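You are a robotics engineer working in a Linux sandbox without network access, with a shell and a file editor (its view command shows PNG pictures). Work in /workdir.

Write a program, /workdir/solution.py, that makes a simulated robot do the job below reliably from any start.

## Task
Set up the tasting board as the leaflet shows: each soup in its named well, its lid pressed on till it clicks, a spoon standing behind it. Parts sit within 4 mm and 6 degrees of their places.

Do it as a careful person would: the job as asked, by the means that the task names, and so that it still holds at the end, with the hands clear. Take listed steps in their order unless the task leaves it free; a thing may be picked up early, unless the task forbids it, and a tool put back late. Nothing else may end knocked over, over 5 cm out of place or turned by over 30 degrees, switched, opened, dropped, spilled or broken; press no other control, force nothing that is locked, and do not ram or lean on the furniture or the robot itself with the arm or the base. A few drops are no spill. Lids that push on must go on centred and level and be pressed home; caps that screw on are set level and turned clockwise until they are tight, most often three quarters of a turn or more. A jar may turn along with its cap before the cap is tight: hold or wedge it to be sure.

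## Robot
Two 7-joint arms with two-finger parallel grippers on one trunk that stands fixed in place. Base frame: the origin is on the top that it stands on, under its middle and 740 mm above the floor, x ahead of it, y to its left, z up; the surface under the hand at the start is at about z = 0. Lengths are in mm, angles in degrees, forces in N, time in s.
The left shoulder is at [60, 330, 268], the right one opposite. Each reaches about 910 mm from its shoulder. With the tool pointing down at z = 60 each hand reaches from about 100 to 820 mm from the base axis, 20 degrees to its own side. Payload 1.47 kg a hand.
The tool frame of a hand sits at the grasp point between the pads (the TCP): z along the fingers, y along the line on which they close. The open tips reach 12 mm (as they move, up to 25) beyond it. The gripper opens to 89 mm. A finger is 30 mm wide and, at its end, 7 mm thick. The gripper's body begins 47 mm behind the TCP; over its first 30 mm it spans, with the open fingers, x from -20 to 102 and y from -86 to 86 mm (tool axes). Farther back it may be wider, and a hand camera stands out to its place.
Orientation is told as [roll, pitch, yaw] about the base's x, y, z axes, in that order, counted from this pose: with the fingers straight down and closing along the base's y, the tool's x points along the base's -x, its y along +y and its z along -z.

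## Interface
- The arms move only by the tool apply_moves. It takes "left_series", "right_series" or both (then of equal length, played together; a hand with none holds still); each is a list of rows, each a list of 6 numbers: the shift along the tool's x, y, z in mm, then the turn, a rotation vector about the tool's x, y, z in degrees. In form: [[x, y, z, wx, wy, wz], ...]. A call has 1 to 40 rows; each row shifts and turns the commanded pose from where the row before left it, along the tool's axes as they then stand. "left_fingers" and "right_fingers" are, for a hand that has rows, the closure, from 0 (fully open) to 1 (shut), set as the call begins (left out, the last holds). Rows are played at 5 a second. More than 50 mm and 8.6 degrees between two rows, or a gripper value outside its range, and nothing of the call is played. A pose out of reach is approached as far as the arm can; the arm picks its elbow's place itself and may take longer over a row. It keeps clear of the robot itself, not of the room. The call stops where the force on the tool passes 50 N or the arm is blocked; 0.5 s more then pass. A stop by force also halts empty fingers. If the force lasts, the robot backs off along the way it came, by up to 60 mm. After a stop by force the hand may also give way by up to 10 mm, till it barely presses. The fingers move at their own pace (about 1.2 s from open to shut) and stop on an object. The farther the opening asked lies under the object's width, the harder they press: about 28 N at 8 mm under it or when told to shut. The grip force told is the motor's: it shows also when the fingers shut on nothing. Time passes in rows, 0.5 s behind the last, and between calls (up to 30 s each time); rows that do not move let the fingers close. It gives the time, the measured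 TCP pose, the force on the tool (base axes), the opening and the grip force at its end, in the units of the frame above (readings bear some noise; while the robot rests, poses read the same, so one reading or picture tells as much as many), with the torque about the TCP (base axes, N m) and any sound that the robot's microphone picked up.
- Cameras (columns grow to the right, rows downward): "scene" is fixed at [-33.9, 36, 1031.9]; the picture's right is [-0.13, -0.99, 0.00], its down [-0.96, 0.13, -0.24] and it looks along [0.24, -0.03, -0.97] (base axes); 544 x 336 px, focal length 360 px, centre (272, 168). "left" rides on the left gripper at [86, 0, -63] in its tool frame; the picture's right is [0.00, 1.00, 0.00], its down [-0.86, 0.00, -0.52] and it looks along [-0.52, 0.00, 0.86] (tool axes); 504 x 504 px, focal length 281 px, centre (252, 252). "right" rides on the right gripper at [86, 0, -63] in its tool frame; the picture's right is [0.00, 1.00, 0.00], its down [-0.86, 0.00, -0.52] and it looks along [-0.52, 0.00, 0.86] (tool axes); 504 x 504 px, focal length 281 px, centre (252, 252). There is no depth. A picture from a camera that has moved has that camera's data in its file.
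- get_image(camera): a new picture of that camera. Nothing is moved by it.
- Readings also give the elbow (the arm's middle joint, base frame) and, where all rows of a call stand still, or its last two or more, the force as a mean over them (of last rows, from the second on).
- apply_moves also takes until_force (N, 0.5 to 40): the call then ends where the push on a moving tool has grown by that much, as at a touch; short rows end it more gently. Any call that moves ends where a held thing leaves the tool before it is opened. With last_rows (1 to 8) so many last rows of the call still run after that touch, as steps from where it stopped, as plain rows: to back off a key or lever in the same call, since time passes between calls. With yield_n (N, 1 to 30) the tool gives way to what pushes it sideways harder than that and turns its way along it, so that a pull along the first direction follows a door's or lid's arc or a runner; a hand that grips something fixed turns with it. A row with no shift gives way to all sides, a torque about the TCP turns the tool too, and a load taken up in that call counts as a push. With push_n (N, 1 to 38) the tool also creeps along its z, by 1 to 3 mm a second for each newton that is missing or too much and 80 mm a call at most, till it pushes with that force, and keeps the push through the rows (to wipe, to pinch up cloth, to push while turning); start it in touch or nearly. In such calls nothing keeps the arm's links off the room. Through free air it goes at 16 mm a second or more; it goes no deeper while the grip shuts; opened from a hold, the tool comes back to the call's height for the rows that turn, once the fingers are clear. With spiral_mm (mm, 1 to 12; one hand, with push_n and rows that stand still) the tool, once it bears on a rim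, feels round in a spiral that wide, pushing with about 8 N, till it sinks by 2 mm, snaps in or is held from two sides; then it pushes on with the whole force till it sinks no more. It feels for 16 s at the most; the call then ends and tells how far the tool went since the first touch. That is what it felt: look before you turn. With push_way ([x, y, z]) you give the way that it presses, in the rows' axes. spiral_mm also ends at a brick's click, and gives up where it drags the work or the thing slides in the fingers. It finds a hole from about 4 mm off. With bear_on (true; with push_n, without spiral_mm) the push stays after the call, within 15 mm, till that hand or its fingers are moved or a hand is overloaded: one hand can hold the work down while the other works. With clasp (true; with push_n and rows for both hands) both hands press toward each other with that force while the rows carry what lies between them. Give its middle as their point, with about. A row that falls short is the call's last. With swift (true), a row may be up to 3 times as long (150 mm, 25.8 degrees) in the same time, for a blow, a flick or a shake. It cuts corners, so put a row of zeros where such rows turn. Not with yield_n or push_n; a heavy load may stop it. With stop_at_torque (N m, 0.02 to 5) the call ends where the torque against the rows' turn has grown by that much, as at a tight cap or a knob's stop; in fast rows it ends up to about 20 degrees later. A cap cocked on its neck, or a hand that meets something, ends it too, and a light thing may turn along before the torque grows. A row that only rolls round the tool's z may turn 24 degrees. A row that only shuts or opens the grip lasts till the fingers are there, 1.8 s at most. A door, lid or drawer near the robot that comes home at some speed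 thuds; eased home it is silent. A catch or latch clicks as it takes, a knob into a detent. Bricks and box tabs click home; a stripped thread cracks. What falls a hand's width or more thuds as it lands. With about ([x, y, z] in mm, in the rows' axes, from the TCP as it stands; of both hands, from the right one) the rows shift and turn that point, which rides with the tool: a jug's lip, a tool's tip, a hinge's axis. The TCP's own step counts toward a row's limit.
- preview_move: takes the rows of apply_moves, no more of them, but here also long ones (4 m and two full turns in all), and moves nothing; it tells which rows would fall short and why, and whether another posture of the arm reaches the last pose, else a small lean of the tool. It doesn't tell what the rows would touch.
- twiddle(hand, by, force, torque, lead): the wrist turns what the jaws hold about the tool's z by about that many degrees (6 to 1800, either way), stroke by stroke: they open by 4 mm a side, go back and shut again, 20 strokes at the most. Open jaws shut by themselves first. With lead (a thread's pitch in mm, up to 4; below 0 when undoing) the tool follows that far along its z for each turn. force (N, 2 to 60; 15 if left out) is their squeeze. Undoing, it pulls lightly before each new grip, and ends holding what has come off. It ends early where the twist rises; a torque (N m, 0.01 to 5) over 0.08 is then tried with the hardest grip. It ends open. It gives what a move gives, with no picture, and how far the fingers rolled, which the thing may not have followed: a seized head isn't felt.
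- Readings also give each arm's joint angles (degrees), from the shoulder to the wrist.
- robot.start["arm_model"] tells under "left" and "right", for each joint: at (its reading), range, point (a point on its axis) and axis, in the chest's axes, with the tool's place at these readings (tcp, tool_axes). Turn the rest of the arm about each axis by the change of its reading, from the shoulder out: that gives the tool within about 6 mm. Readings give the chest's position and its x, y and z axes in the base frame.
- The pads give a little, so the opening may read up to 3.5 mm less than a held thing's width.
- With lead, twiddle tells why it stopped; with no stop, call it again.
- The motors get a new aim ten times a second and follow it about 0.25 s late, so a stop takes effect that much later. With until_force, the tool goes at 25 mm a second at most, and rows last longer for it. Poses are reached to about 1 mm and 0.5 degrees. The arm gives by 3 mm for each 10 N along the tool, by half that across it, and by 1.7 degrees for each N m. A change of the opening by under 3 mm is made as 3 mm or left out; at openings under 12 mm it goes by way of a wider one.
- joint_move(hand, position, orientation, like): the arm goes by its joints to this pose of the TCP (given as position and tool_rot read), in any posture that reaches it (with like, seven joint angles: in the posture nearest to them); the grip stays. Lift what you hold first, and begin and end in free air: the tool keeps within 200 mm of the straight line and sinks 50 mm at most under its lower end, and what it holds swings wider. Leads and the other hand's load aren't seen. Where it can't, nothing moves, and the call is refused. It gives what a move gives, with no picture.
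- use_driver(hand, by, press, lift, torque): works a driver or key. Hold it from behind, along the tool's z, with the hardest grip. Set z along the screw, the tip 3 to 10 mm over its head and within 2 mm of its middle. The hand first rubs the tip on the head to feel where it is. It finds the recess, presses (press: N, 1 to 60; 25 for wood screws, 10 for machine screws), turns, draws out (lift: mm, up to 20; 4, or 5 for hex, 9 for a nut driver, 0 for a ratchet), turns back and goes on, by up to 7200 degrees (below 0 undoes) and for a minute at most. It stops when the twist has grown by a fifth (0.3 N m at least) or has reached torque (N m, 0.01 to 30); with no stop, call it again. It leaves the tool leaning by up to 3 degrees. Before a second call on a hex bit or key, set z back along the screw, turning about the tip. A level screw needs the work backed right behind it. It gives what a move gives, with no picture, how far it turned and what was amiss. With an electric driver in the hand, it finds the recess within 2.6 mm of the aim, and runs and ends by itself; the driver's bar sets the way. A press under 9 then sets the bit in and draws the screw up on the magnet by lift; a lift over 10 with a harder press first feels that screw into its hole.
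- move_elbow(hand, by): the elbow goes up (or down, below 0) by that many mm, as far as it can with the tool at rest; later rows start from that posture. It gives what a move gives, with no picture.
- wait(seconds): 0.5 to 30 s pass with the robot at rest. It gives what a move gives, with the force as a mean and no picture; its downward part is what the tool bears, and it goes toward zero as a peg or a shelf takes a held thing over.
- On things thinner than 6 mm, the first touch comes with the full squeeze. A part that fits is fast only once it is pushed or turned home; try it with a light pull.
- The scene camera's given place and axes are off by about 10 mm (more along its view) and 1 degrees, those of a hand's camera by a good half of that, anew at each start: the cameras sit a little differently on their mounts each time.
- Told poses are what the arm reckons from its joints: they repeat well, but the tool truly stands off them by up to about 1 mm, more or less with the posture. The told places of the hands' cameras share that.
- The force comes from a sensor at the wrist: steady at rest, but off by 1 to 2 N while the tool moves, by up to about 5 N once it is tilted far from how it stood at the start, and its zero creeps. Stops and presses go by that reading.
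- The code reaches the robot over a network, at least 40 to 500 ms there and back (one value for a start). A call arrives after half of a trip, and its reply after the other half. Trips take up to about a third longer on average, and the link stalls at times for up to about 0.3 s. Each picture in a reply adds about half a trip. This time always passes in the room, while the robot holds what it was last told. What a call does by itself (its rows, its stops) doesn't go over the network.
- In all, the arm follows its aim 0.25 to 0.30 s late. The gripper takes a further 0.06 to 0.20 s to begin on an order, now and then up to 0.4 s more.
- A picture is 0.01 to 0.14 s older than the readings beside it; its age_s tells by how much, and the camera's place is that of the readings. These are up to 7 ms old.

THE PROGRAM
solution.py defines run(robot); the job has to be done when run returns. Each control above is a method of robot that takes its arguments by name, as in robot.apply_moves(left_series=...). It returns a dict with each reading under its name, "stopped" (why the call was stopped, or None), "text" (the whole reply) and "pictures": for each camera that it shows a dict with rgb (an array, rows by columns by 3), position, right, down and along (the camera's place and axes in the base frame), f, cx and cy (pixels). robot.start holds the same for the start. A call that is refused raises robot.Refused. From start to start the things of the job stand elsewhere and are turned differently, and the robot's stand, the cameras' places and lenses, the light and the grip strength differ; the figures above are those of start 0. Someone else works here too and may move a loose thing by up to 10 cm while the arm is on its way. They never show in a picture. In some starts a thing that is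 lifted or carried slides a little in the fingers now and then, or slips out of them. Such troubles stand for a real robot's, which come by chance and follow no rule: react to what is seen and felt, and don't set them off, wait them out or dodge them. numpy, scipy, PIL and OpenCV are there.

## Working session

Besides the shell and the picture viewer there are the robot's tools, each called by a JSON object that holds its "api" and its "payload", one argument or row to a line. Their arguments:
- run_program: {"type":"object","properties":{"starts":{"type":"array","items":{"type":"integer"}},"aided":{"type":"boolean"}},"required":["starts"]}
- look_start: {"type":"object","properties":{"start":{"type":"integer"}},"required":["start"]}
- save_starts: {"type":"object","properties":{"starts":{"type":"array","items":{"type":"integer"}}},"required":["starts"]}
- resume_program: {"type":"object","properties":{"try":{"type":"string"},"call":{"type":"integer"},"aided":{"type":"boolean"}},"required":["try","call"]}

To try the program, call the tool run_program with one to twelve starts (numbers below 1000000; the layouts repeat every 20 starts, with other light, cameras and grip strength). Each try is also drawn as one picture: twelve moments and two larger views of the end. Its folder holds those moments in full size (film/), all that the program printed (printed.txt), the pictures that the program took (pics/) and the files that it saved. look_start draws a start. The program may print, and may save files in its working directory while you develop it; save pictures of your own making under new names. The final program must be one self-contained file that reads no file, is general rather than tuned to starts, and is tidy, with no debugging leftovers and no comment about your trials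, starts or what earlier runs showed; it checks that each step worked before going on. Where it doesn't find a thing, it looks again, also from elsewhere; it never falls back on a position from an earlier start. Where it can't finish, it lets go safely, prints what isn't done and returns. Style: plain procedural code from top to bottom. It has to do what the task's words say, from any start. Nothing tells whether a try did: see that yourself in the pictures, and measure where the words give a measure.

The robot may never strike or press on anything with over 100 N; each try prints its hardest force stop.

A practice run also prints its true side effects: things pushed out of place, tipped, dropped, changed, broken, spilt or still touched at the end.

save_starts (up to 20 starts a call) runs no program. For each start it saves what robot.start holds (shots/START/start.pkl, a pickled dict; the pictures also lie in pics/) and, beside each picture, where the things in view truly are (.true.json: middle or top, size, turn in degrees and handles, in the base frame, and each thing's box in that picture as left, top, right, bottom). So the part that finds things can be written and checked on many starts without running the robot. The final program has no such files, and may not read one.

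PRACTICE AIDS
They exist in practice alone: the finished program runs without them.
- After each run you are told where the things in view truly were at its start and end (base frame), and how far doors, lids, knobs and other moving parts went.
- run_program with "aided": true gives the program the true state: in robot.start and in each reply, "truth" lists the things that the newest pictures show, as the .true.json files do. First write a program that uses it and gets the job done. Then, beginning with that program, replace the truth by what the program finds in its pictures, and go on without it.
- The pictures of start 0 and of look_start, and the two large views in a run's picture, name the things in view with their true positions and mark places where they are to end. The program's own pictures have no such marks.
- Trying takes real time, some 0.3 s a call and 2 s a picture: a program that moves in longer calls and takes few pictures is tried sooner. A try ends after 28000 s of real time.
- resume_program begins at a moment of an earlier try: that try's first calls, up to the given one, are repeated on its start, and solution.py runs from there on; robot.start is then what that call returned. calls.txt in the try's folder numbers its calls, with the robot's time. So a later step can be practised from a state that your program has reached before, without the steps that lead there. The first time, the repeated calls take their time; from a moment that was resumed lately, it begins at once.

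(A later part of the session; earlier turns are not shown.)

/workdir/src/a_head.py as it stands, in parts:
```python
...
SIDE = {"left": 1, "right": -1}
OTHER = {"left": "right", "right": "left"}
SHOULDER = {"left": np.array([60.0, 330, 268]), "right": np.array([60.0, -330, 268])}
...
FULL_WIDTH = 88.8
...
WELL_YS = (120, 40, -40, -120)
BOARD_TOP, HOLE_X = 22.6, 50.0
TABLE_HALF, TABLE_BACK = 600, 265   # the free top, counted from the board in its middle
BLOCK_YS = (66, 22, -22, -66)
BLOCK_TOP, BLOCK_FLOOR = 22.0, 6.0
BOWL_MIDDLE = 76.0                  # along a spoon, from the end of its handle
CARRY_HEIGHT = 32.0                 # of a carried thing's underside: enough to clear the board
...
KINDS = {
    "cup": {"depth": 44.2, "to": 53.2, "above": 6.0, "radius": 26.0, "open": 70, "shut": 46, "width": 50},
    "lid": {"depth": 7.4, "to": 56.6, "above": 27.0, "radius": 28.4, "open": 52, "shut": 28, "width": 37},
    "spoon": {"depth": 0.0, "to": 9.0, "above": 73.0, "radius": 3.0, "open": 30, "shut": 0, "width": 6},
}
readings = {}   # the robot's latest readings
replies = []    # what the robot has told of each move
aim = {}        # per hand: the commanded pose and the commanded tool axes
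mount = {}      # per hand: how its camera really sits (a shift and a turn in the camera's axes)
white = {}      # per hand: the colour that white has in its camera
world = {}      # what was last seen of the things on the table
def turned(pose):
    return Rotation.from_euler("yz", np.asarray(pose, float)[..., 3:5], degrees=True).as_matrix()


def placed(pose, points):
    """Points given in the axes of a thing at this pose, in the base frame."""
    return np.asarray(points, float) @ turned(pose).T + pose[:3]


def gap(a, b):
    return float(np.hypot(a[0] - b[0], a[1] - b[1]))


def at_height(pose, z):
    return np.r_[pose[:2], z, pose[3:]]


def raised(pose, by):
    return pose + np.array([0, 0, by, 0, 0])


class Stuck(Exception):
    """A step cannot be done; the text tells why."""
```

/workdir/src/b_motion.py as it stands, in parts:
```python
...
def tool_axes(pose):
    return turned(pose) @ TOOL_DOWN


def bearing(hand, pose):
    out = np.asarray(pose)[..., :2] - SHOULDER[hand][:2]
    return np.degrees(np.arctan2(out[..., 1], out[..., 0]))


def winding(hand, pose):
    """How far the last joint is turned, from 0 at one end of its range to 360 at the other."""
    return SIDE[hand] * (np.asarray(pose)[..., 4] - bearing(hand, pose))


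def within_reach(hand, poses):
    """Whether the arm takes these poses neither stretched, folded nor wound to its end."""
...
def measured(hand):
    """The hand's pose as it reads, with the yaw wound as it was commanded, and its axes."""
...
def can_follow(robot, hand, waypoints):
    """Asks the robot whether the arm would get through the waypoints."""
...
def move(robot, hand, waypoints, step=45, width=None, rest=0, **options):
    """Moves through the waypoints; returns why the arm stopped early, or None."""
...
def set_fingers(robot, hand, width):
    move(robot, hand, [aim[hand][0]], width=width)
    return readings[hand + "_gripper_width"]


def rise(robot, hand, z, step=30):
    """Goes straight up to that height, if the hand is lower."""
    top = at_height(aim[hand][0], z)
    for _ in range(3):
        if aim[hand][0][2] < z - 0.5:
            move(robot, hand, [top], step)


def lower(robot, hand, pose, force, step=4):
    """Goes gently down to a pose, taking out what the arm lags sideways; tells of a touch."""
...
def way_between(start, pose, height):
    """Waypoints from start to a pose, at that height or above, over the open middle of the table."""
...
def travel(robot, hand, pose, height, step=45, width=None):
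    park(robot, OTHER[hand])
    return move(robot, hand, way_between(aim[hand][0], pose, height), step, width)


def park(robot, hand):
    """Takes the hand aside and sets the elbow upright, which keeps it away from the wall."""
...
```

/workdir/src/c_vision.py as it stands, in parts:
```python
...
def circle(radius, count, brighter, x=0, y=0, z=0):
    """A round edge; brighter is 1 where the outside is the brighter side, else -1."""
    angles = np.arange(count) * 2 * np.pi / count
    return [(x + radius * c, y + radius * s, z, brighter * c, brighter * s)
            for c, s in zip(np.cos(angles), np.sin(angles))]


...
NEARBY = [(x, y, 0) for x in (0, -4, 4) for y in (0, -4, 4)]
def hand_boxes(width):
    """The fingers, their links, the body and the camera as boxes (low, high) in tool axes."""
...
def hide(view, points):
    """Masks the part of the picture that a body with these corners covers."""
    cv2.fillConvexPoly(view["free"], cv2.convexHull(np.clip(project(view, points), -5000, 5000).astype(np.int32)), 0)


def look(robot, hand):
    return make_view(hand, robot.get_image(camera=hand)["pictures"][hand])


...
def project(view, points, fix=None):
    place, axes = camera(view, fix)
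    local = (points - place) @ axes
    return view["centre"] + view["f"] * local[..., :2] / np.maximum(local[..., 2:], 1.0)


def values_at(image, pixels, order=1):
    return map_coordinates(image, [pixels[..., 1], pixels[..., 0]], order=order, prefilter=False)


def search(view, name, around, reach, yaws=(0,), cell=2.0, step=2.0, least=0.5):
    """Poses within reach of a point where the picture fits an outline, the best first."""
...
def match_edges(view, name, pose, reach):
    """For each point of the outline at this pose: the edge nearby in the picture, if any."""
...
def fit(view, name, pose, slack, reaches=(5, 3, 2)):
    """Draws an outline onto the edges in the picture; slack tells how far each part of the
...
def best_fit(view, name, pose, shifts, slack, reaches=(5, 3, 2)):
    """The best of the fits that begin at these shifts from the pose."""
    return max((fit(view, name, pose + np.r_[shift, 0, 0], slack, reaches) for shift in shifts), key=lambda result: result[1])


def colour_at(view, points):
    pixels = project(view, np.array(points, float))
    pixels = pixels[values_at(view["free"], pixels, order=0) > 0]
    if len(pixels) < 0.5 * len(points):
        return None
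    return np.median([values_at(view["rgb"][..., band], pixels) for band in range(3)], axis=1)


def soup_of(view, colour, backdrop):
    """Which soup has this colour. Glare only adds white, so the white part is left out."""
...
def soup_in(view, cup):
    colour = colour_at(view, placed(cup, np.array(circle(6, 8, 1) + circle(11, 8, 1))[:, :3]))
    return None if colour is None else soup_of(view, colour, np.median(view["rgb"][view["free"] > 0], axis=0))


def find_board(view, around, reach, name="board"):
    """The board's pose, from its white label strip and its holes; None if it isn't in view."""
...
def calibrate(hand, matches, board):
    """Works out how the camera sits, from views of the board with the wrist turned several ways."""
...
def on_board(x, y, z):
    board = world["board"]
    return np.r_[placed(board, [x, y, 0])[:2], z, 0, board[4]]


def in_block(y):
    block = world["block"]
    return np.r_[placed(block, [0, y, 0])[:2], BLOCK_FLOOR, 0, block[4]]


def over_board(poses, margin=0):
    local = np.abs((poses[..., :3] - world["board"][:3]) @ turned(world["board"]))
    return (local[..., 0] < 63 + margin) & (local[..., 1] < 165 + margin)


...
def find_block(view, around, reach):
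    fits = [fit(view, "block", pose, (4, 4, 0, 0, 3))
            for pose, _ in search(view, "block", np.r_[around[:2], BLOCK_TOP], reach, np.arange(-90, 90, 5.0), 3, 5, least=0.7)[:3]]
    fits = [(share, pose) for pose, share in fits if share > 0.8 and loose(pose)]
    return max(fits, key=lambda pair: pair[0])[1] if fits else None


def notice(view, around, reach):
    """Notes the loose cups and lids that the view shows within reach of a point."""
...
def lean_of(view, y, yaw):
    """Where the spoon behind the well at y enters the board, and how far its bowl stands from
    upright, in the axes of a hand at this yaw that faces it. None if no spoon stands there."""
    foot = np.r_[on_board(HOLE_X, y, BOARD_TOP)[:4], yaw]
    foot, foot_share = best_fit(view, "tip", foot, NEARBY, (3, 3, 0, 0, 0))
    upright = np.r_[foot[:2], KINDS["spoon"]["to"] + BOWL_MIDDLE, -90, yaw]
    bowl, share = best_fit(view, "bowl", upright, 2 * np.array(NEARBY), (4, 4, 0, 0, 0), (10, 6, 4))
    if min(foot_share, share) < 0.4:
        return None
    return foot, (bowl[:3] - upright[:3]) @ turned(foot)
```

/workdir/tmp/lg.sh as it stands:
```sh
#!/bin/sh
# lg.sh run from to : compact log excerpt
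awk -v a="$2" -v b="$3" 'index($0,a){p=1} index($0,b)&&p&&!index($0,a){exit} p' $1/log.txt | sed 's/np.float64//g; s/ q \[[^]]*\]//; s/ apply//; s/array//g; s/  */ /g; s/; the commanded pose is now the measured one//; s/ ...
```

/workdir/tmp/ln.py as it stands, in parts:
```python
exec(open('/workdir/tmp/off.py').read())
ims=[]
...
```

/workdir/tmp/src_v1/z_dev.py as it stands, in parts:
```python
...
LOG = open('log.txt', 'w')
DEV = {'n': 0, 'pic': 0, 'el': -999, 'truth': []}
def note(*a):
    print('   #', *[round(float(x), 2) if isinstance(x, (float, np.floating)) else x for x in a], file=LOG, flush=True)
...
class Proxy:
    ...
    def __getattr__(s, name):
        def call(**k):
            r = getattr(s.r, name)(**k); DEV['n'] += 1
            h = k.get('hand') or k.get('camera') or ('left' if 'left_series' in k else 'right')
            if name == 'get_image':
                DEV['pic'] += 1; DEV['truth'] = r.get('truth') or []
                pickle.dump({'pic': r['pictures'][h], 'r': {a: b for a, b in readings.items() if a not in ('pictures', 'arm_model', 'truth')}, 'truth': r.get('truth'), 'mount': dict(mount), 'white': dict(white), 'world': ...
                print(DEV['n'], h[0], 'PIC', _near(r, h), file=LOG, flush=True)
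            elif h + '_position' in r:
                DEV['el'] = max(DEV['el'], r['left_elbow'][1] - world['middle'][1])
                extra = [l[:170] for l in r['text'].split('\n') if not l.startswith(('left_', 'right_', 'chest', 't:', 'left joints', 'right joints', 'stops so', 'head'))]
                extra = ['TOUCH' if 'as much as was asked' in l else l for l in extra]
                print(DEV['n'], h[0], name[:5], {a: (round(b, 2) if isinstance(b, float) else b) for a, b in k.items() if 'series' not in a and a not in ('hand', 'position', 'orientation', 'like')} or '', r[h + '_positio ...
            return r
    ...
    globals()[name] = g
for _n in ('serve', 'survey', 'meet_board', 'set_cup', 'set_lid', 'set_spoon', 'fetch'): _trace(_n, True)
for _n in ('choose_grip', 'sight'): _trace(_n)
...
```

```bash
cd /workdir && cat > src/d_plan.py <<'EOF'
# ---------------------------------------------------------------- choosing grips and ways

def obstacles():
    """What stands on the table, as upright posts (x, y, radius, height)."""
    middle = world["middle"]
    posts = [(*shoulder[:2], 55, 500) for shoulder in SHOULDER.values()] + [(15, 0, 55, 500)]
    posts += [(x, middle[1] + TABLE_HALF + 100, 100, 500) for x in range(0, 800, 50)]
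    posts += [(middle[0] + TABLE_BACK + 50, middle[1] + y, 50, 120) for y in range(-TABLE_HALF, TABLE_HALF, 40)]
    posts += [(*placed(world["leaflet"], [x, y, 0])[:2], 12, 1.75 * x + 10)
              for x in range(10, 170, 20) for y in range(-200, 201, 20)]
    posts += [(*on_board(x, y, 0)[:2], 18, BOARD_TOP) for x in (-47, 47) for y in range(-150, 151, 25)]
    posts += [(*cup[:2], 26, cup[2] + 1) for cup in world["cups"].values()]
    posts += [(*lid[:2], 28, lid[2] + 7) for lid in world["lids"]]
    for kind, y in world["done"]:
        posts.append((*target_of(kind, y)[:2], *{"cup": (26, 54), "lid": (28, 63), "spoon": (9, 100)}[kind]))
    if world["block"] is not None:
        posts += [(*in_block(y)[:2], 26, BLOCK_TOP) for y in BLOCK_YS] + [(*in_block(y)[:2], 9, 97) for y in world["spoons"]]
    return np.array(posts, float)


def target_of(kind, y):
    return on_board(HOLE_X if kind == "spoon" else 0, y, KINDS[kind]["to"])


def hand_points(width, back):
    """Points all over the hand, up to that far behind the TCP, in tool axes."""
    points = np.vstack([list(product(*(np.linspace(low, high, int((high - low) / 28) + 2) for low, high in box.T)))
                        for box in hand_boxes(width)])
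    return points[points[:, 2] > -back]


def with_hand(poses, points):
    return np.einsum("nij,pj->npi", tool_axes(poses), points) + poses[:, None, :3]


def tightness(poses, width, spot):
    """How far the hand at each pose falls short of a good gap to all but the thing at the spot."""
    points, posts = with_hand(poses, hand_points(width, 200)), obstacles()
    distances = np.hypot(*(posts[:, :2] - spot[:2]).T)
    least = np.full(len(poses), 30.0)
    for x, y, radius, height in posts[(distances > 12) & (distances < 300)]:
        beside, over = np.hypot(points[..., 0] - x, points[..., 1] - y) - radius, points[..., 2] - height
        least = np.minimum(least, np.maximum(beside, over).min(axis=1))
    return 30 - least


def grip_poses(kind, spot, pitch, yaws):
    """Poses of the hand with a thing at that spot between its fingers."""
    poses = np.array([[*spot[:2], spot[2] + KINDS[kind]["above"], pitch, yaw] for yaw in yaws])
    if kind == "lid":
        poses[:, 2] += 14 * abs(np.sin(np.radians(pitch))) - 24 * (1 - np.cos(np.radians(pitch)))
        poses[:, :3] -= 14 * tool_axes(poses)[..., 2] * [1, 1, 0]
    return poses


def ranked_grips(kind, spots, target):
    """Ways to take one of the things at these spots to the target, the best first: the hand, the
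    spot, and the hand's poses at both ends. Upright is best; near a shoulder the hand has to lean."""
    grips, usual = [], "left" if kind == "cup" else "right"
    pitches = {"cup": (0, -8, -16, -24, 12), "lid": (0, -6, -12, -18), "spoon": (0, 10, 20, -10)}[kind]
    turns = np.arange(-360, 361, 180.0) + 90 if kind == "spoon" else np.arange(-360, 361, 15.0)
    for pitch, hand, spot in product(pitches, SIDE, spots):
        picks, puts = (grip_poses(kind, end, pitch, turns + (kind == "spoon") * end[4]) for end in (spot, target))
        picks = picks[within_reach(hand, picks) & within_reach(hand, raised(picks, 70))]
        puts = puts[within_reach(hand, puts) & within_reach(hand, raised(puts, 60))
                    & (within_reach(hand, puts * [1, 1, 1, 0, 1]) | (kind != "lid"))]
        if not len(picks) or not len(puts):
            continue
        pick_costs, put_costs = (0.1 * tightness(poses, KINDS[kind]["open"], end) ** 2 + 0.02 * np.abs(winding(hand, poses) - 140)
                                 for poses, end in ((picks, spot), (puts, target)))
        for missed in world["missed"]:
            pick_costs += 10 * (np.abs(picks - missed) < [20, 20, 20, 3, 25]).all(axis=1)
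        swing = puts[None, :, 4] - picks[:, None, 4]
        costs = abs(pitch) + 20 * (hand != usual) + pick_costs[:, None] + put_costs + 0.03 * np.abs(swing)
        if kind == "spoon":
            costs[np.cos(np.radians(swing - target[4] + spot[4])) < 0] = np.inf
        grips += [(row.min(), hand, spot, pick, puts[row.argmin()]) for pick, row in zip(picks, costs) if row.min() < np.inf]
    return [grip[1:] for grip in sorted(grips, key=lambda grip: grip[0])]


def choose_grip(robot, kind, spots, target):
    """The best grip that the arm can really get to and carry through."""
    for hand, spot, pick, put in ranked_grips(kind, spots, target)[:80]:
        park(robot, OTHER[hand])
        way = way_between(aim[hand][0], pick, 150) + way_between(pick, put, 120)
        if can_follow(robot, hand, way):
            return hand, spot, pick, put
    raise Stuck(f"no hand can take the {kind} to its place")


def low_ways(hand, kind, held, end):
    """Ways for the held thing to the end pose, the best first. They keep it low and over bare
    table, where a fall does least harm, and pass over other things only if need be."""
    start, size, posts = aim[hand][0], KINDS[kind], obstacles()
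    underside = held + [0, 0, -size["depth"]] @ tool_axes(end)
    points = np.vstack([underside, hand_points(size["width"], 50)])
    margins = np.r_[size["radius"] + 10, np.full(len(points) - 1, 13)]
    low, high = np.minimum(start, end)[:2] - 100, np.maximum(start, end)[:2] + 101
    posts = posts[(posts[:, 3] < 200) & (posts[:, :2] > low - 140).all(axis=1) & (posts[:, :2] < high + 140).all(axis=1)]
    ways = []
    for via in product(np.arange(low[0], high[0], 45), np.arange(low[1], high[1], 45)):
        first, second = gap(start, via), gap(via, end)
        corners = np.array([start, np.r_[via, 0, start[3:] + (end - start)[3:] * first / (first + second)], end])
        marks = np.linspace(0, first + second, int(max((first + second) / 16, abs(end[4] - start[4]) / 7)) + 2)
        poses = np.array([np.interp(marks, [0, first, first + second], part) for part in corners.T]).T * [1, 1, 0, 1, 1]
        spread = with_hand(poses, points)
        near = np.hypot(spread[..., :1] - posts[:, 0], spread[..., 1:2] - posts[:, 1]) < posts[:, 2] + margins[:, None]
        floor = CARRY_HEIGHT - spread[:, 0, 2]
        needs = np.clip(np.where(near, posts[:, 3] + 9 - spread[..., 2:], 0).max(axis=(1, 2)), floor, floor + 100)
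        poses[:, 2] = (needs - 1.5 * np.maximum(np.abs(marks - marks[:, None]) - 20, 0)).max(axis=1)
        if within_reach(hand, poses[2:-2]).all():
            risk = 1 + (poses[:, 2] - floor) / 10 + 3 * over_board(spread[:, 0], 30)
            ways.append((risk.mean() * (first + second), np.vstack([poses, end])))
    return [way for _, way in sorted(ways, key=lambda way: way[0])]


def free_spot(hand):
    """A place on the bare table in front, with much room around it."""
    spots = np.array([(x, world["middle"][1] + y, 0, 0, 0) for x in range(160, 460, 20) for y in range(-400, 401, 20)], float)
    spots[:, 4] = bearing(hand, spots) + SIDE[hand] * 180
    spots, posts = spots[within_reach(hand, raised(spots, 30)) & ~over_board(spots)], obstacles()
    room = (np.linalg.norm(spots[:, None, :2] - posts[:, :2], axis=2) - posts[:, 2]).min(axis=1)
    return spots[np.argmax(np.minimum(room, 110) - 0.1 * np.linalg.norm(spots[:, :2] - aim[hand][0][:2], axis=1))]


EOF
cat > src/e_job.py <<'EOF'
# ---------------------------------------------------------------- getting to know the table

def read_labels(view):
    """Sets the camera's white from the label strip and reads which soup each well is for."""
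    margins = [(x, y, 0.4) for x in (-56.7, -31.3) for y in range(-150, 151, 10)]
    paper = colour_at(view, placed(world["board"], margins))
    bars = [colour_at(view, placed(world["board"], [(-36.5, y + along, 0.4) for along in range(-30, 31, 5)])) for y in WELL_YS]
    if paper is not None:
        white[view["hand"]] = paper
        soups = [soup_of(view, bar, 0.7 * paper) for bar in bars if bar is not None]
        if len(set(soups)) == len(WELL_YS):
            world["soups"] = dict(zip(WELL_YS, soups))


def meet_board(robot, hand):
    """Finds the board from above, and learns from closer views how the hand's camera sits."""
    side = SIDE[hand]
    for x, y in ((370, 50), (340, -90), (340, 190), (280, 50)):
        pose = np.array([x, y, 310, 0, 0.0])
        pose[4] = side * max(0, 45 - winding(hand, pose))
        travel(robot, hand, pose, 310)
        wide = look(robot, hand)
        board = find_board(wide, pose, 260, "bare board")
        if board is not None:
            break
    else:
        raise Stuck("the board is nowhere to be seen")
    if "board" not in world:
        world["middle"] = board[:2]
    matches = [(wide, match_edges(wide, "bare board", board, 2))]
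    world["board"] = calibrate(hand, matches, board)
    for wound in (50, 130, 210, 90, 170, 250):
        yaw = bearing(hand, world["board"]) + side * wound
        pose = np.r_[on_board(-30, side * 20, 0)[:2] + 40 * turned([0, 0, 0, 0, yaw])[:2, 0], 140, 0, yaw]
        travel(robot, hand, pose, 140)
        view = look(robot, hand)
        board = find_board(view, world["board"], 30, "bare board")
        if board is not None:
            matches.append((view, match_edges(view, "bare board", board, 2)))
            world["board"] = calibrate(hand, matches, board)
        if len(matches) == 4:
            break
    else:
        raise Stuck("the board cannot be made out from close by")
    for view, _ in matches[::-1]:
        read_labels(view)
    for pose, _ in search(wide, "leaflet", on_board(130, 0, 0), 90, np.arange(-16, 17, 2.0), 3, 6, least=0.9)[:1]:
        world["leaflet"] = pose


def survey(robot, hand, enough, least=1):
    """Looks over the hand's side of the table from one place after another, till enough is known."""
    side, (x, y) = SIDE[hand], world["middle"]
    spots = [(340, 60, 300, 150), (380, 200, 300, 90), (350, 340, 300, 140), (x + 40, 280, 280, 50),
             (x, 60, 280, 20), (290, -40, 250, 190), (290, 180, 220, 200), (330, 380, 220, 90)]
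    for count, (ahead, aside, height, yaw) in enumerate(spots, 1):
        pose = np.array([ahead, y + side * aside, height, 0, side * yaw])
        if not within_reach(hand, pose):
            continue
        travel(robot, hand, pose, 200, width=FULL_WIDTH)
        view = look(robot, hand)
        notice(view, pose, 380)
        if hand == "right" and world["block"] is None:
            world["block"] = find_block(view, pose, 330)
        if count >= least and enough():
            return True
    return False


def spots_of(kind, y):
    """Where the things lie that could serve the well at y."""
    if kind == "cup":
        return [cup for soup, cup in world["cups"].items() if soup == world["soups"][y]]
    if kind == "lid":
        return [lid for lid in world["lids"] if over_board(lid)] or world["lids"]
    return [] if world["block"] is None else [in_block(place) for place in world["spoons"]]


def remember(kind, y, spot):
    if kind == "cup":
        world["cups"][world["soups"][y]] = spot
    elif kind == "lid":
        world["lids"].append(spot)


def forget(kind, spot):
    if kind == "cup":
        world["cups"] = {soup: cup for soup, cup in world["cups"].items() if gap(cup, spot) > 25}
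    elif kind == "lid":
        world["lids"] = [lid for lid in world["lids"] if gap(lid, spot) > 25]
    else:
        world["spoons"] = [y for y in world["spoons"] if gap(in_block(y), spot) > 15]


# ---------------------------------------------------------------- fetching

def sight(view, kind, spot, y):
    """The exact pose of the thing expected at the spot, or None if it isn't there."""
    if kind == "spoon":
        place = min(BLOCK_YS, key=lambda place: gap(in_block(place), spot))
        block, share = fit(view, "block", world["block"], (4, 4, 2, 0, 2), (9, 5, 3, 2))
        world["block"] = at_height(block, BLOCK_TOP) if share > 0.6 else find_block(view, spot, 200)
        return raised(in_block(place), block[2] - BLOCK_TOP) if share > 0.6 else None
    pose, share = best_fit(view, kind, spot, NEARBY, (3, 3, 1.5, 0, 0))
    there = share > 0.55 and (kind == "lid" or soup_in(view, pose) == world["soups"][y])
    if not there:
        forget(kind, spot)
    notice(view, spot, 240)
    return pose if there else None


def holds(hand, kind):
    return KINDS[kind]["shut"] + 2 < readings[hand + "_gripper_width"] < KINDS[kind]["width"] + 4


def fetch(robot, kind, y):
    """Picks up a thing for the well at y. Returns the hand, its pose for setting the thing
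    down and the thing's marked point in tool axes, or None if it has to be tried again."""
    size = KINDS[kind]
    for hand in ("left", "right") if kind == "cup" else ("right", "left"):
        if not spots_of(kind, y):
            survey(robot, hand, lambda: spots_of(kind, y))
    if not spots_of(kind, y):
        raise Stuck(f"no {kind} can be found")
    hand, spot, pick, put = choose_grip(robot, kind, spots_of(kind, y), target_of(kind, y))
    if travel(robot, hand, raised(pick, 55), 150, width=size["open"]):
        world["missed"].append(pick)
        return None
    for height in (55, 35):
        if height < 55:
            move(robot, hand, [raised(pick, height)], 10)
        seen = sight(look(robot, hand), kind, spot, y)
        if seen is None:
            return None
        spot, pick = seen, grip_poses(kind, seen, pick[3], [pick[4] + (seen[4] - spot[4]) * (kind == "spoon")])[0]
    lower(robot, hand, pick, 4)
    grip, axes = measured(hand)
    if grip[2] < pick[2] + 4:
        set_fingers(robot, hand, size["shut"])
    if not holds(hand, kind):
        world["missed"].append(pick)
        set_fingers(robot, hand, size["open"])
        rise(robot, hand, pick[2] + 55)
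        return None
    forget(kind, spot)
    return hand, put, (spot[:3] - grip[:3]) @ axes * [1, 0, 1]


# ---------------------------------------------------------------- carrying

def pose_for(point, held, put):
    """The hand's pose, turned as put, that brings the held thing's marked point to a point."""
    return np.r_[point[:3] - tool_axes(put) @ held, put[3:]]


def carry(robot, hand, kind, held, end):
    """Takes the held thing to the end pose; tells whether it is still in the hand."""
    ways = (way for way in low_ways(hand, kind, held, end)[:6] if can_follow(robot, hand, np.vstack([way[:-1:3], end])))
    way = next(ways, None) if gap(aim[hand][0], end) > 25 else [at_height(aim[hand][0], end[2]), end]
    stopped = way is None or move(robot, hand, way[:1], 12) or move(robot, hand, way[1:])
    if stopped and holds(hand, kind):
        travel(robot, hand, end, end[2] + 40, 20)
    return holds(hand, kind)


def see_held(view, kind, held, put):
    """Where the held cup or lid now sits in the fingers, and the hand's pose that levels it.
    None if it can't be made out. What it covers in the picture is masked."""
    size, (pose, axes) = KINDS[kind], measured(view["hand"])
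    expected = np.r_[pose[:3] + axes @ held, pose[3] - put[3], pose[4]]
    slides = [(0, 0, -down) for down in (0, 4, 8, 12)]
    thing, share = best_fit(view, "cup" if kind == "cup" else "held lid", expected, slides, (3, 2, 3, 5, 0), (7, 4, 3, 2))
    note("held", kind, (thing[:3] - expected[:3]) @ axes, thing[3], share)
    if share < 0.5:
        return None
    foot = 19 if kind == "cup" else size["radius"] + 1
    hide(view, placed(thing, np.array(circle(size["radius"] + 1, 24, 1) + circle(foot, 24, 1, z=-size["depth"]))[:, :3]))
    return (thing[:3] - pose[:3]) @ axes, np.r_[put[:3], pose[3] - thing[3] if abs(thing[3]) > 2 else put[3], put[4]]


def put_aside(robot, hand, kind, held, put):
    """Sets the held thing down on the bare table."""
    spot = free_spot(hand)
    down = pose_for(raised(spot, KINDS[kind]["depth"]), held, put)
    if carry(robot, hand, kind, held, raised(down, CARRY_HEIGHT)):
        lower(robot, hand, raised(down, -5), 3)
    set_fingers(robot, hand, KINDS[kind]["open"])
    rise(robot, hand, aim[hand][0][2] + 60)


def deliver(robot, hand, kind, y, put, held):
    """Carries the held thing to its place and sets it there; tells whether it sits as it should."""
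    mark, height = {"cup": ("well", BOARD_TOP), "lid": ("cup", KINDS["cup"]["to"]), "spoon": ("hole", BOARD_TOP)}[kind]
    for _ in range(3):
        if not carry(robot, hand, kind, held, pose_for(raised(target_of(kind, y), 38), held, put)):
            return False
        view = look(robot, hand)
        if kind != "spoon":
            seen = see_held(view, kind, held, put)
            if seen is None:
                break
            held, put = seen
        place, share = best_fit(view, mark, at_height(target_of(kind, y), height), NEARBY, (3, 3, 1.5 * (kind != "spoon"), 0, 0))
        note("mark", place - at_height(target_of(kind, y), height), share)
        if share > 0.45:
            return {"cup": set_cup, "lid": set_lid, "spoon": set_spoon}[kind](robot, hand, y, put, held, place)
        rise(robot, hand, 220, 20)
        board = find_board(look(robot, hand), world["board"], 150)
        if board is not None:
            put[4] += board[4] - world["board"][4]
            world["board"] = at_height(board, BOARD_TOP)
    put_aside(robot, hand, kind, held, put)
    return False


# ---------------------------------------------------------------- setting down

def set_cup(robot, hand, y, put, held, well):
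    rim = raised(well, KINDS["cup"]["to"] - BOARD_TOP)
    seat = pose_for(rim, held, put)
    move(robot, hand, [raised(seat, 24)], 10)
    lower(robot, hand, raised(seat, -6), 3)
    note("seat", measured(hand)[0] - seat)
    set_fingers(robot, hand, 64)
    rise(robot, hand, seat[2] + 55)
    view = look(robot, hand)
    cup, share = best_fit(view, "cup", rim, NEARBY, (3, 3, 3, 0, 0))
    note("cup", cup - rim, share)
    return share > 0.55 and gap(cup, rim) < 3 and cup[2] < rim[2] + 5 and soup_in(view, cup) == world["soups"][y]


def set_lid(robot, hand, y, put, held, cup):
    """Lays the lid on the cup, sees that it is centred, and presses on its flange till it clicks."""
    told, flange = len(replies), raised(cup, KINDS["lid"]["to"] - KINDS["cup"]["to"])
    seat = pose_for(flange, held, put)
    move(robot, hand, [raised(seat, 20)], 10)
    lower(robot, hand, raised(seat, -6), 3)
    note("seat", measured(hand)[0] - seat)
    set_fingers(robot, hand, 44)
    rise(robot, hand, seat[2] + 25)
    move(robot, hand, [np.r_[flange[:2], flange[2] + 60, 0, put[4]]], 20)
    lid, share = best_fit(look(robot, hand), "lid", flange, NEARBY, (3, 3, 3, 0, 0))
    note("lid", lid - flange, share)
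    if share < 0.55 or gap(lid, flange) > 2.5 or lid[2] > flange[2] + 3.5:
        return False
    over = np.r_[lid[:3], 0, put[4]]
    move(robot, hand, [raised(over, 42)], 10)
    lower(robot, hand, raised(over, 18), 4)
    note("touch", measured(hand)[0] - over)
    touch = aim[hand][0]
    for force in (12, 20, 27, 33, 38):
        move(robot, hand, [touch], rest=5, push_n=force)
        if clicked(told):
            break
    rise(robot, hand, touch[2] + 30, 15)
    aim[hand] = measured(hand)
    return clicked(told)


def clicked(since):
    sounds = [line for text in replies[since:] for line in text.splitlines() if line.startswith("heard")]
    return any("snap" in sound or "click" in sound for sound in sounds)


def set_spoon(robot, hand, y, put, held, hole):
    """Rests the spoon's end on the board beside the hole, where the picture shows exactly how far
    apart the two are, and then lowers it in."""
    beside = placed(hole, [-9, 0, 0])
    for _ in range(4):
        rest = pose_for(beside, held, put)
        move(robot, hand, [raised(rest, 12)], 10)
        if not lower(robot, hand, raised(rest, -8), 2.5, 2) or not holds(hand, "spoon"):
            break
        view, (touch, axes) = look(robot, hand), measured(hand)
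        tip, tip_share = best_fit(view, "tip", np.r_[(touch[:3] + axes @ held)[:2], BOARD_TOP, 0, touch[4]], NEARBY, (4, 3, 0, 0, 0))
        hole, share = best_fit(view, "hole", hole, NEARBY, (3, 3, 0, 0, 0))
        note("tip", (tip[:3] - touch[:3]) @ axes - held, tip_share, "hole", hole[:2] - tip[:2], share)
        if tip_share > 0.5:
            held = (tip[:3] - touch[:3]) @ axes
        entry = pose_for(hole, held, put)
        move(robot, hand, [raised(aim[hand][0], 4), raised(entry, 4)], 4)
        lower(robot, hand, raised(entry, 1.5), 2.5)
        lower(robot, hand, raised(entry, -18), 2.5, 2)
        note("seat", measured(hand)[0] - entry)
        if measured(hand)[0][2] < entry[2] - 6:
            set_fingers(robot, hand, 26)
            rise(robot, hand, entry[2] + 42)
            view = look(robot, hand)
            return values_at(view["orange"], project(view, hole[:3] + np.outer(range(4, 16, 2), [0, 0, 1]))).mean() > 15
        rise(robot, hand, entry[2] + 10)
    if holds(hand, "spoon"):
        put_aside(robot, hand, "spoon", held, put)
    return False


def straighten(robot, y):
    """A spoon can lean in its hole. Fingers that close round its bowl without gripping it tip it
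    back upright, first along the board and then across. Tells whether it stands straight."""
    bowl = raised(target_of("spoon", y), BOWL_MIDDLE + 10)
    hand, facing = best_turn(bowl, (0, 180), 46)
    for count in range(5):
        travel(robot, hand, np.r_[bowl[:2] + 15 * turned(facing)[:2, 0], 150, facing[3:]], 150, width=46)
        seen = lean_of(look(robot, hand), y, facing[4])
        note("lean", seen and seen[0] - bowl, seen and seen[1])
        if seen is None:
            return False
        foot, lean = seen
        across, along = abs(lean[0]), abs(lean[1])
        if along < 3.5 and across < 5 or count == 4:
            return np.hypot(across, along) < 6.5
        if along >= 3.5:
            turn, wide, narrow = facing, 46, 21
        else:
            turn, wide, narrow = best_turn(bowl, (90, 270), 36, [hand])[1], 36, 9
        around = np.r_[foot[:2], turn[2:]]
        travel(robot, hand, raised(around, 36), 150, width=wide)
        lower(robot, hand, around, 3)
        move(robot, hand, [aim[hand][0]], width=narrow + 8)
        move(robot, hand, [aim[hand][0]], width=narrow, rest=5)
        set_fingers(robot, hand, wide)
        rise(robot, hand, 150)


def best_turn(spot, turns, width, hands=("right", "left")):
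    """A hand, and its pose at the spot with one of these turns from the spot's yaw, that has most room."""
    choices = []
    for hand, pitch in product(hands, (0, 8, 16)):
        poses = np.array([[*spot[:3], pitch, spot[4] + turn + full] for turn in turns for full in (-720, -360, 0, 360)])
        poses = poses[within_reach(hand, poses) & within_reach(hand, raised(poses, 55))]
        if len(poses):
            costs = 0.1 * tightness(poses, width, spot) ** 2 + pitch + 20 * hands.index(hand) + 0.01 * np.abs(poses[:, 4] - aim[hand][0][4])
            choices.append((costs.min(), hand, poses[costs.argmin()]))
    if not choices:
        raise Stuck("no hand gets there")
    return min(choices, key=lambda choice: choice[0])[1:]


def serve(robot, kind, y):
    """Brings one thing to its place at the well at y, trying again where a step fails."""
    for _ in range(8):
        fetched = fetch(robot, kind, y)
        if fetched is None:
            continue
        hand = fetched[0]
        if deliver(robot, hand, kind, y, *fetched[1:]):
            world["done"].append((kind, y))
            return
        look(robot, hand)
        set_fingers(robot, hand, KINDS[kind]["open"])
        rise(robot, hand, aim[hand][0][2] + 50)
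        look(robot, hand)
        rise(robot, hand, 220)
        set_fingers(robot, hand, FULL_WIDTH)
        look(robot, hand)
        note("DROP", kind, [(t["name"], t["centre"], t["tilt"], t["yaw"]) for t in DEV["truth"] if gap(t["centre"], aim[hand][0]) < 120])
        if kind == "spoon":
            return
    raise Stuck(f"the {kind} would not go into its place")


def run(robot):
    readings.update(robot.start)
    world.update(middle=np.array([370.0, 0]), cups={}, lids=[], block=None, spoons=list(BLOCK_YS), done=[], missed=[])
    for hand in SIDE:
        aim[hand], mount[hand], white[hand] = measured(hand), np.zeros(6), np.full(3, 220.0)
    meet_board(robot, "right")
    survey(robot, "right", lambda: len(world["lids"]) >= 4 and world["block"] is not None, least=2)
    meet_board(robot, "left")
    survey(robot, "left", lambda: len(world["cups"]) >= 4, least=2)
    for kind, y in product(KINDS, WELL_YS):
        try:
            if kind != "lid" or ("cup", y) in world["done"]:
                serve(robot, kind, y)
        except Stuck as why:
            note("STUCK", why)
    for y in WELL_YS:
        if ("spoon", y) in world["done"]:
            note("STRAIGHT", y, straighten(robot, y))
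    for hand in SIDE:
        park(robot, hand)
EOF
python3 - <<'EOF'
s=open('/workdir/src/c_vision.py').read()
s=s.replace('''    return foot, (bowl[:3] - upright[:3]) @ turned(foot)''','''    return foot, (bowl[:3] - upright[:3] + BOWL_OFFSET * turned(world["board"])[:, 0]) @ turned(foot)''')
open('/workdir/src/c_vision.py','w').write(s)
s=open('/workdir/src/a_head.py').read()
s=s.replace('''BOWL_MIDDLE = 76.0                  # along a spoon, from the end of its handle''','''BOWL_MIDDLE, BOWL_OFFSET = 76.0, 2.3   # along a spoon from the end of its handle, and off its axis''')
open('/workdir/src/a_head.py','w').write(s)
s=open('/workdir/src/z_dev.py').read()
s=s.replace("('serve', 'survey', 'meet_board', 'set_cup', 'set_lid', 'set_spoon', 'fetch')","('serve', 'survey', 'meet_board', 'set_cup', 'set_lid', 'set_spoon', 'fetch', 'deliver', 'straighten', 'put_aside')")
s=s.replace("            elif h + '_position' in r:","            elif name == 'preview_move':\n                if 'fall short' in r['text']: print(DEV['n'], h[0], 'PREVIEW', r['text'][:150], file=LOG, flush=True)\n            elif h + '_position' in r:")
open('/workdir/src/z_dev.py','w').write(s)
EOF
./build.sh
```

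```text
1061 solution.py
```

{"api": "run_program", "payload": {
  "starts": [3],
  "aided": true
}}

```text
start 3: the program ran to its end; ended at 455 s after 313 calls; force stops 0; side effects: none; picture: runs/014_start3/film.png
truly, at the start (base frame, mm): tomato soup sample middle [228.0, 227.0, 23.0], turned -166.0 degrees; split pea soup sample middle [287.0, 447.0, 23.0], turned 64.0 degrees; corn soup sample middle [116.0, 27.0, 23.0], turned -105.0 degrees; black bean soup sample middle [403.0, 298.0, 23.0], turned 107.0 degrees; tasting spoon middle [393.0, -218.0, 52.0], turned -84.0 degrees; tasting spoon middle [397.0, -262.0, 52.0], turned -84.0 degrees; tasting spoon middle [402.0, -305.0, 52.0], turned -84.0 degrees; tasting spoon middle [406.0, -349.0, 52.0], turned -84.0 degrees; dome lid middle [144.0, -143.0, 9.0], turned 76.0 degrees; dome lid middle [109.0, -225.0, 9.0], turned 81.0 degrees; dome lid middle [289.0, -231.0, 9.0], turned 83.0 degrees; dome lid middle [269.0, -349.0, 9.0], turned 65.0 degrees; spoon block middle [399.0, -283.0, 11.0], turned -84.0 degrees; spoon carton middle [633.0, -308.0, 58.0], turned -88.0 degrees; leaflet middle [582.0, -6.0, 133.0], turned -89.0 degrees; spoon carton middle [627.0, -368.0, 58.0], turned -91.0 degrees
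truly, at the end (base frame, mm): tomato soup sample middle [318.0, 113.0, 32.0], turned -166.0 degrees; split pea soup sample middle [318.0, 33.0, 32.0], turned 62.0 degrees; corn soup sample middle [319.0, -47.0, 32.0], turned 179.0 degrees; black bean soup sample middle [318.0, -127.0, 32.0], turned 106.0 degrees; tasting spoon middle [367.0, 114.0, 55.0], turned -91.0 degrees; tasting spoon middle [368.0, 34.0, 55.0], turned -91.0 degrees; tasting spoon middle [368.0, -47.0, 55.0], turned -91.0 degrees; tasting spoon middle [369.0, -128.0, 55.0], turned -91.0 degrees; dome lid middle [319.0, -47.0, 57.0], turned 80.0 degrees; dome lid middle [109.0, -225.0, 9.0], turned 81.0 degrees; dome lid middle [318.0, 33.0, 57.0], turned 80.0 degrees; dome lid middle [318.0, 113.0, 57.0], turned 65.0 degrees; spoon block middle [399.0, -283.0, 11.0], turned -84.0 degrees; napkin carton middle [627.0, 412.0, 58.0], turned -92.0 degrees; napkin carton middle [627.0, 352.0, 58.0], turned -88.0 degrees; spoon carton middle [627.0, -428.0, 58.0], turned -89.0 degrees
elbow 387 done 11
```

```bash
cd /workdir && cat > tmp/nt.sh <<'EOF'
#!/bin/sh
# notes of a run, one line per serve
awk '/^== (serve|straighten)/{printf "\n%s:", substr($0,4)} /# (choose_grip|sight|mount)/{ if ($0 ~ /None/) printf " UNSEEN"; next} /^   # /{printf " |%s", substr($0,5)} /PREVIEW/{printf " PV"} /stopped|out of reach|Traceback|Error/{ if ($0 !~ /left the tool/ || $0 ~ /thud/) {n=split($0,a," t "); printf " !!%s", substr(a[n],1,110)} else printf " (left)"} /heard/{ if ($0 ~ /snap/) printf " SNAP"; else printf " HEARD"}' $1/log.txt | sed 's/np.float64//g; s/array//g; s/  */ /g; s/\[ /[/g; s/ 0\. 0\. *\]/]/g' | cut -c1-${2:-420}
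echo
EOF
sh tmp/nt.sh runs/014_start3; grep PREVIEW runs/014_start3/log.txt | cut -c1-160 | awk 'NR<4||NR%20==0'
```

```text
serve cup 120: | held cup [-0.2 0.1 -0.1] 0.02 0.86 | mark [0.7 -0.3 0.2] 1.0 | seat [0.4 0.2 1. 0.2 -0.1] | cup [0.3 0.1 0.6] 0.89
serve cup 40: UNSEEN UNSEEN | held cup [1.4 0.8 -0.1] 0.06 0.68 | mark [-0.4 -0.2 -0.4] 1.0 | seat [0. -0.8 1.7 -0.1 -0. ] | cup [0.6 -0.3 1.4] 0.83
serve cup -40: | held cup [-0.7 0.3 0.3] -0.06 0.95 | mark [-0.6 -0.3 -0.3] 0.95 | seat [0.4 -0.4 1.6 0.1 0.2] | cup [0.5 -0.6 1.8] 0.75
serve cup -120: | held cup [0.4 0.7 -0.2] -0.15 0.64 | mark [-1.5 0.1 -0.7] 1.0 | seat [0.5 -0.5 1.4 -0. 0.2] | cup [0.3 -0.2 1.3] 0.84
serve lid 120: | held lid [-0.6 0.5 1.8] 0.71 0.79 | mark [0.2 -1. -1.1] 0.93 | seat [0.4 -0.4 1.2 0.3 -0. ] | lid [0.1 -0.3 0.6] 0.83 | touch [0.6 1.1 23.6 0.2 -0. ] SNAP (left)
serve lid 40: | held lid [-1.1 0.3 2. ] 0.86 0.84 | mark [-0.2 0.1 0.4] 0.97 | seat [0. 0.5 2.6 -0.1 -0.3] | lid [0.1 -0.7 -0.5] 0.92 | touch [-0. 0.3 24. -0.2 -0.3] (left) SNAP
serve lid -40: | held lid [-0.8 0.4 0.1] -1.6 0.79 | mark [-1.3 0.6 1.2] 0.91 | seat [0.4 -0.2 -1.5 0.1 0.2] | lid [0.4 -1.8 -2.] 0.92 | touch [0.2 0.9 23.9 -0.1 0.2] SNAP (left)
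serve lid -120: | STUCK no hand can take the lid to its place
serve spoon 120: | mark [-0.2 -0.4 0.] 1.0 | tip [-0.1 0.2 -3.3] 1.0 hole [8.7 0.5] 1.0 | seat [0.1 -0.3 -13.9 -0.3 0.3]
serve spoon 40: | mark [-0.6 -0.5 0.] 1.0 | tip [-1.8 0.4 -1.9] 1.0 hole [7.7 1.6] 1.0 | seat [-0.5 -0.2 -14.3 -0.3 0.5]
serve spoon -40: | mark [-1. -1. 0.] 1.0 | tip [-1.8 0. -1.4] 1.0 hole [8.8 1.6] 1.0 | seat [-0.4 -0.1 -13.9 -0.3 0.4]
serve spoon -120: | mark [-1.4 -1.5 0.] 1.0 | tip [-2.4 -0.1 -0.3] 1.0 hole [9. 3.1] 1.0 | seat [0.5 0.2 -14.3 -0.2 0.1]
straighten 120: | lean [-3.2 -0.8 -72.4] [1.3 2.9 0. ] | STRAIGHT 120 True
straighten 40: | lean [-3.4 -0.1 -72.4] [2.1 1.9 0. ] | STRAIGHT 40 True
straighten -40: | lean [-4.1 -1. -72.4] [2.3 -0.1 0. ] | STRAIGHT -40 True
straighten -120: | lean [-4. -0.7 -72.4] [-7.4 3.2 0. ] | lean [-0.8 0. -72.4] [-10.9 2.8 0. ] | lean [-4. -0.8 -72.4] [2.3 4. 0. ] | lean [-4.2 -1.4 -72.4] [3.2 -0.2 0. ] | STRAIGHT -120 True
```

```bash
cd /workdir && sh tmp/lg.sh runs/014_start3 "== straighten -120" "mount" 170; cat > tmp/q.py <<'EOF'
exec(open('/workdir/tmp/off.py').read())
def span(hand,poses):
    along = tool_axes(poses)[..., 2]
    flange = poses[..., :3] - 247 * along - SHOULDER[hand]
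    depth = (flange * along).sum(axis=-1)
    return np.hypot(depth, np.sqrt((flange ** 2).sum(axis=-1) - depth ** 2) - 76)
for r in (100,110,135,160,190,220):
    print(r,[round(float(span('right',np.array([60+r,-330,z,p,-180.])))) for z in (35,105) for p in (0,-8,-16,-24,-32)])
EOF
python3 tmp/q.py; awk '/^[0-9-]/{printf "\n%s:",$0;next}{printf " %s%s", $1, ($0~/every/?"ok":"X")}' runs/010_start1/log.txt | head -40
```

```text
== straighten -120
283 r {'right': 0.48} [385.0, -126.6, 149.8] [-0.1, 0.0, 0.6] F [0.1, 0.3, 0.4] w 46.1 t 404.6 
284 r PIC spoon d[-21.0, 1.6, -94.8] z[8.0, 101.0] yaw-92.0 tilt7
 # lean [ -4. -0.7 -72.4 0. 0. ] [-7.4 3.2 0. ]
285 r {'right': 0.59} [365.5, -127.3, 131.2] [-0.2, -0.5, -89.4] F [0.2, 0.0, 0.0] w 36.0 t 408.9 
286 r {'until_force': 3} [365.7, -127.1, 105.0] [-0.2, -0.5, -89.3] F [0.4, 0.4, 0.2] w 36.0 t 410.8 
287 r {'until_force': 3} [364.8, -127.2, 95.1] [-0.2, -0.5, -89.3] F [0.4, 0.3, 0.1] w 36.0 t 412.0 
288 r {'right': 0.81} [364.9, -127.3, 95.2] [-0.2, 0.0, -89.3] F [0.4, -0.2, 0.2] w 16.8 t 413.3 
289 r {'right': 0.9} [364.9, -127.3, 95.2] [-0.2, 0.0, -89.3] F [0.3, -0.2, 0.4] w 8.0 t 415.4 
290 r {'right': 0.59} [364.9, -127.3, 95.1] [-0.2, 0.0, -89.3] F [0.3, -0.2, 0.3] w 36.0 t 416.7 
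291 r [364.6, -126.9, 150.0] [0.0, -0.3, -89.2] F [-0.1, 0.2, 0.3] w 36.0 t 418.2 
292 r {'right': 0.48} [385.1, -127.4, 149.8] [-0.4, -0.1, 0.6] F [0.3, 0.1, 0.2] w 46.1 t 421.8 
293 r PIC spoon d[-21.1, 2.4, -95.8] z[8.0, 101.0] yaw-91.0 tilt8
 # lean [ -0.8 0. -72.4 0. 0. ] [-10.9 2.8 0. ]
294 r {'right': 0.59} [369.1, -127.4, 131.1] [-0.2, -0.3, -89.5] F [0.2, -0.1, 0.1] w 36.0 t 426.0 
295 r {'until_force': 3} [368.4, -126.2, 105.3] [-0.2, -0.4, -89.5] F [0.6, -0.1, 0.2] w 36.0 t 427.9 
296 r {'until_force': 3} [368.6, -126.0, 95.8] [-0.1, -0.4, -89.5] F [0.5, 0.0, 0.3] w 36.0 t 429.2 
297 r {'right': 0.81} [368.6, -126.0, 95.8] [-0.1, -0.3, -89.5] F [0.5, -0.1, 0.3] w 16.8 t 430.5 
298 r {'right': 0.9} [368.6, -126.0, 95.8] [-0.1, -0.3, -89.5] F [0.5, -0.1, 0.2] w 8.0 t 432.6 
299 r {'right': 0.59} [368.6, -126.0, 95.8] [-0.1, -0.3, -89.5] F [0.6, 0.0, 0.3] w 36.0 t 433.8 
300 r [368.7, -125.4, 151.3] [-0.1, -0.3, -89.4] F [0.6, 0.3, 0.2] w 36.0 t 435.3 
301 r {'right': 0.48} [385.1, -126.6, 150.2] [-0.2, -0.1, 0.8] F [0.3, -0.2, -0.1] w 46.1 t 439.0 
302 r PIC spoon d[-16.1, 1.6, -95.2] z[9.0, 101.0] yaw-91.0 tilt4
 # lean [ -4. -0.8 -72.4 0. 0. ] [2.3 4. 0. ]
303 r {'right': 0.48} [366.1, -127.9, 131.5] [-0.2, -0.2, 0.7] F [0.0, 0.0, 0.1] w 46.1 t 440.4 
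304 r {'until_force': 3} [365.1, -127.4, 105.7] [-0.2, -0.2, 0.7] F [0.2, -0.2, 0.4] w 46.1 t 442.3 
305 r {'until_force': 3} [365.3, -127.5, 96.0] [-0.2, -0.2, 0.7] F [0.3, 0.0, 0.2] w 46.1 t 443.6 
306 r {'right': 0.67} [365.3, -127.5, 96.0] [-0.2, -0.2, 0.7] F [0.2, 0.0, 0.3] w 28.7 t 444.8 
307 r {'right': 0.76} [365.3, -127.5, 96.0] [-0.2, -0.2, 0.7] F [0.2, 0.0, 0.2] w 20.7 t 447.1 
308 r {'right': 0.48} [365.3, -127.5, 95.9] [-0.2, -0.2, 0.7] F [0.3, 0.0, 0.1] w 46.1 t 448.4 
309 r [365.2, -126.4, 150.8] [-0.2, -0.2, 0.7] F [0.2, 0.0, 0.1] w 46.1 t 449.9 
310 r {'right': 0.48} [385.4, -127.2, 150.4] [-0.2, -0.1, 0.7] F [0.0, -0.2, 0.1] w 46.1 t 450.8 
311 r PIC spoon d[-16.4, -0.8, -95.4] z[9.0, 100.0] yaw-91.0 tilt0
 # lean [ -4.2 -1.4 -72.4 0. 0. ] [ 3.2 -0.2 0. ]
 # STRAIGHT -120 True
312 r [373.6, -126.2, 261.2] [-0.1, -0.2, 0.8] F [0.4, 0.3, 0.2] w 46.1 t 452.8 
313 r joint [350.7, -411.5, 329.5] [-0.2, 0.0, -90.0] F [0.4, 0.2, 0.2] w 46.1 t 455.3 
100 [28, 63, 98, 133, 167, 87, 110, 135, 161, 188]
110 [37, 73, 108, 143, 177, 91, 115, 142, 169, 197]
135 [61, 97, 132, 168, 202, 103, 132, 161, 191, 219]
160 [85, 121, 157, 192, 227, 119, 151, 182, 213, 242]
190 [115, 151, 187, 222, 257, 142, 175, 208, 240, 271]
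220 [145, 180, 217, 252, 287, 167, 201, 235, 268, 299]

0 110 -180: 0X -8X -16ok -24ok
0 110 -140: 0X -8X -16X -24X
0 110 -100: 0X -8X -16X -24X
0 135 -180: 0X -8X -16ok -24ok
0 135 -140: 0X -8X -16ok -24ok
0 135 -100: 0X -8X -16X -24X
0 160 -180: 0X -8ok -16ok -24ok
0 160 -140: 0X -8ok -16ok -24ok
0 160 -100: 0X -8X -16ok -24ok
0 190 -180: 0ok -8ok -16ok -24ok
0 190 -140: 0ok -8ok -16ok -24ok
0 190 -100: 0ok -8ok -16ok -24ok
45 110 -180: 0X -8X -16ok -24ok
45 110 -140: 0X -8X -16X -24X
45 110 -100: 0X -8X -16X -24X
45 135 -180: 0X -8X -16ok -24ok
45 135 -140: 0X -8X -16ok -24ok
45 135 -100: 0X -8X -16X -24X
45 160 -180: 0X -8ok -16ok -24ok
45 160 -140: 0X -8ok -16ok -24ok
45 160 -100: 0X -8ok -16ok -24ok
45 190 -180: 0ok -8ok -16ok -24ok
45 190 -140: 0ok -8ok -16ok -24ok
45 190 -100: 0ok -8ok -16ok -24ok
```

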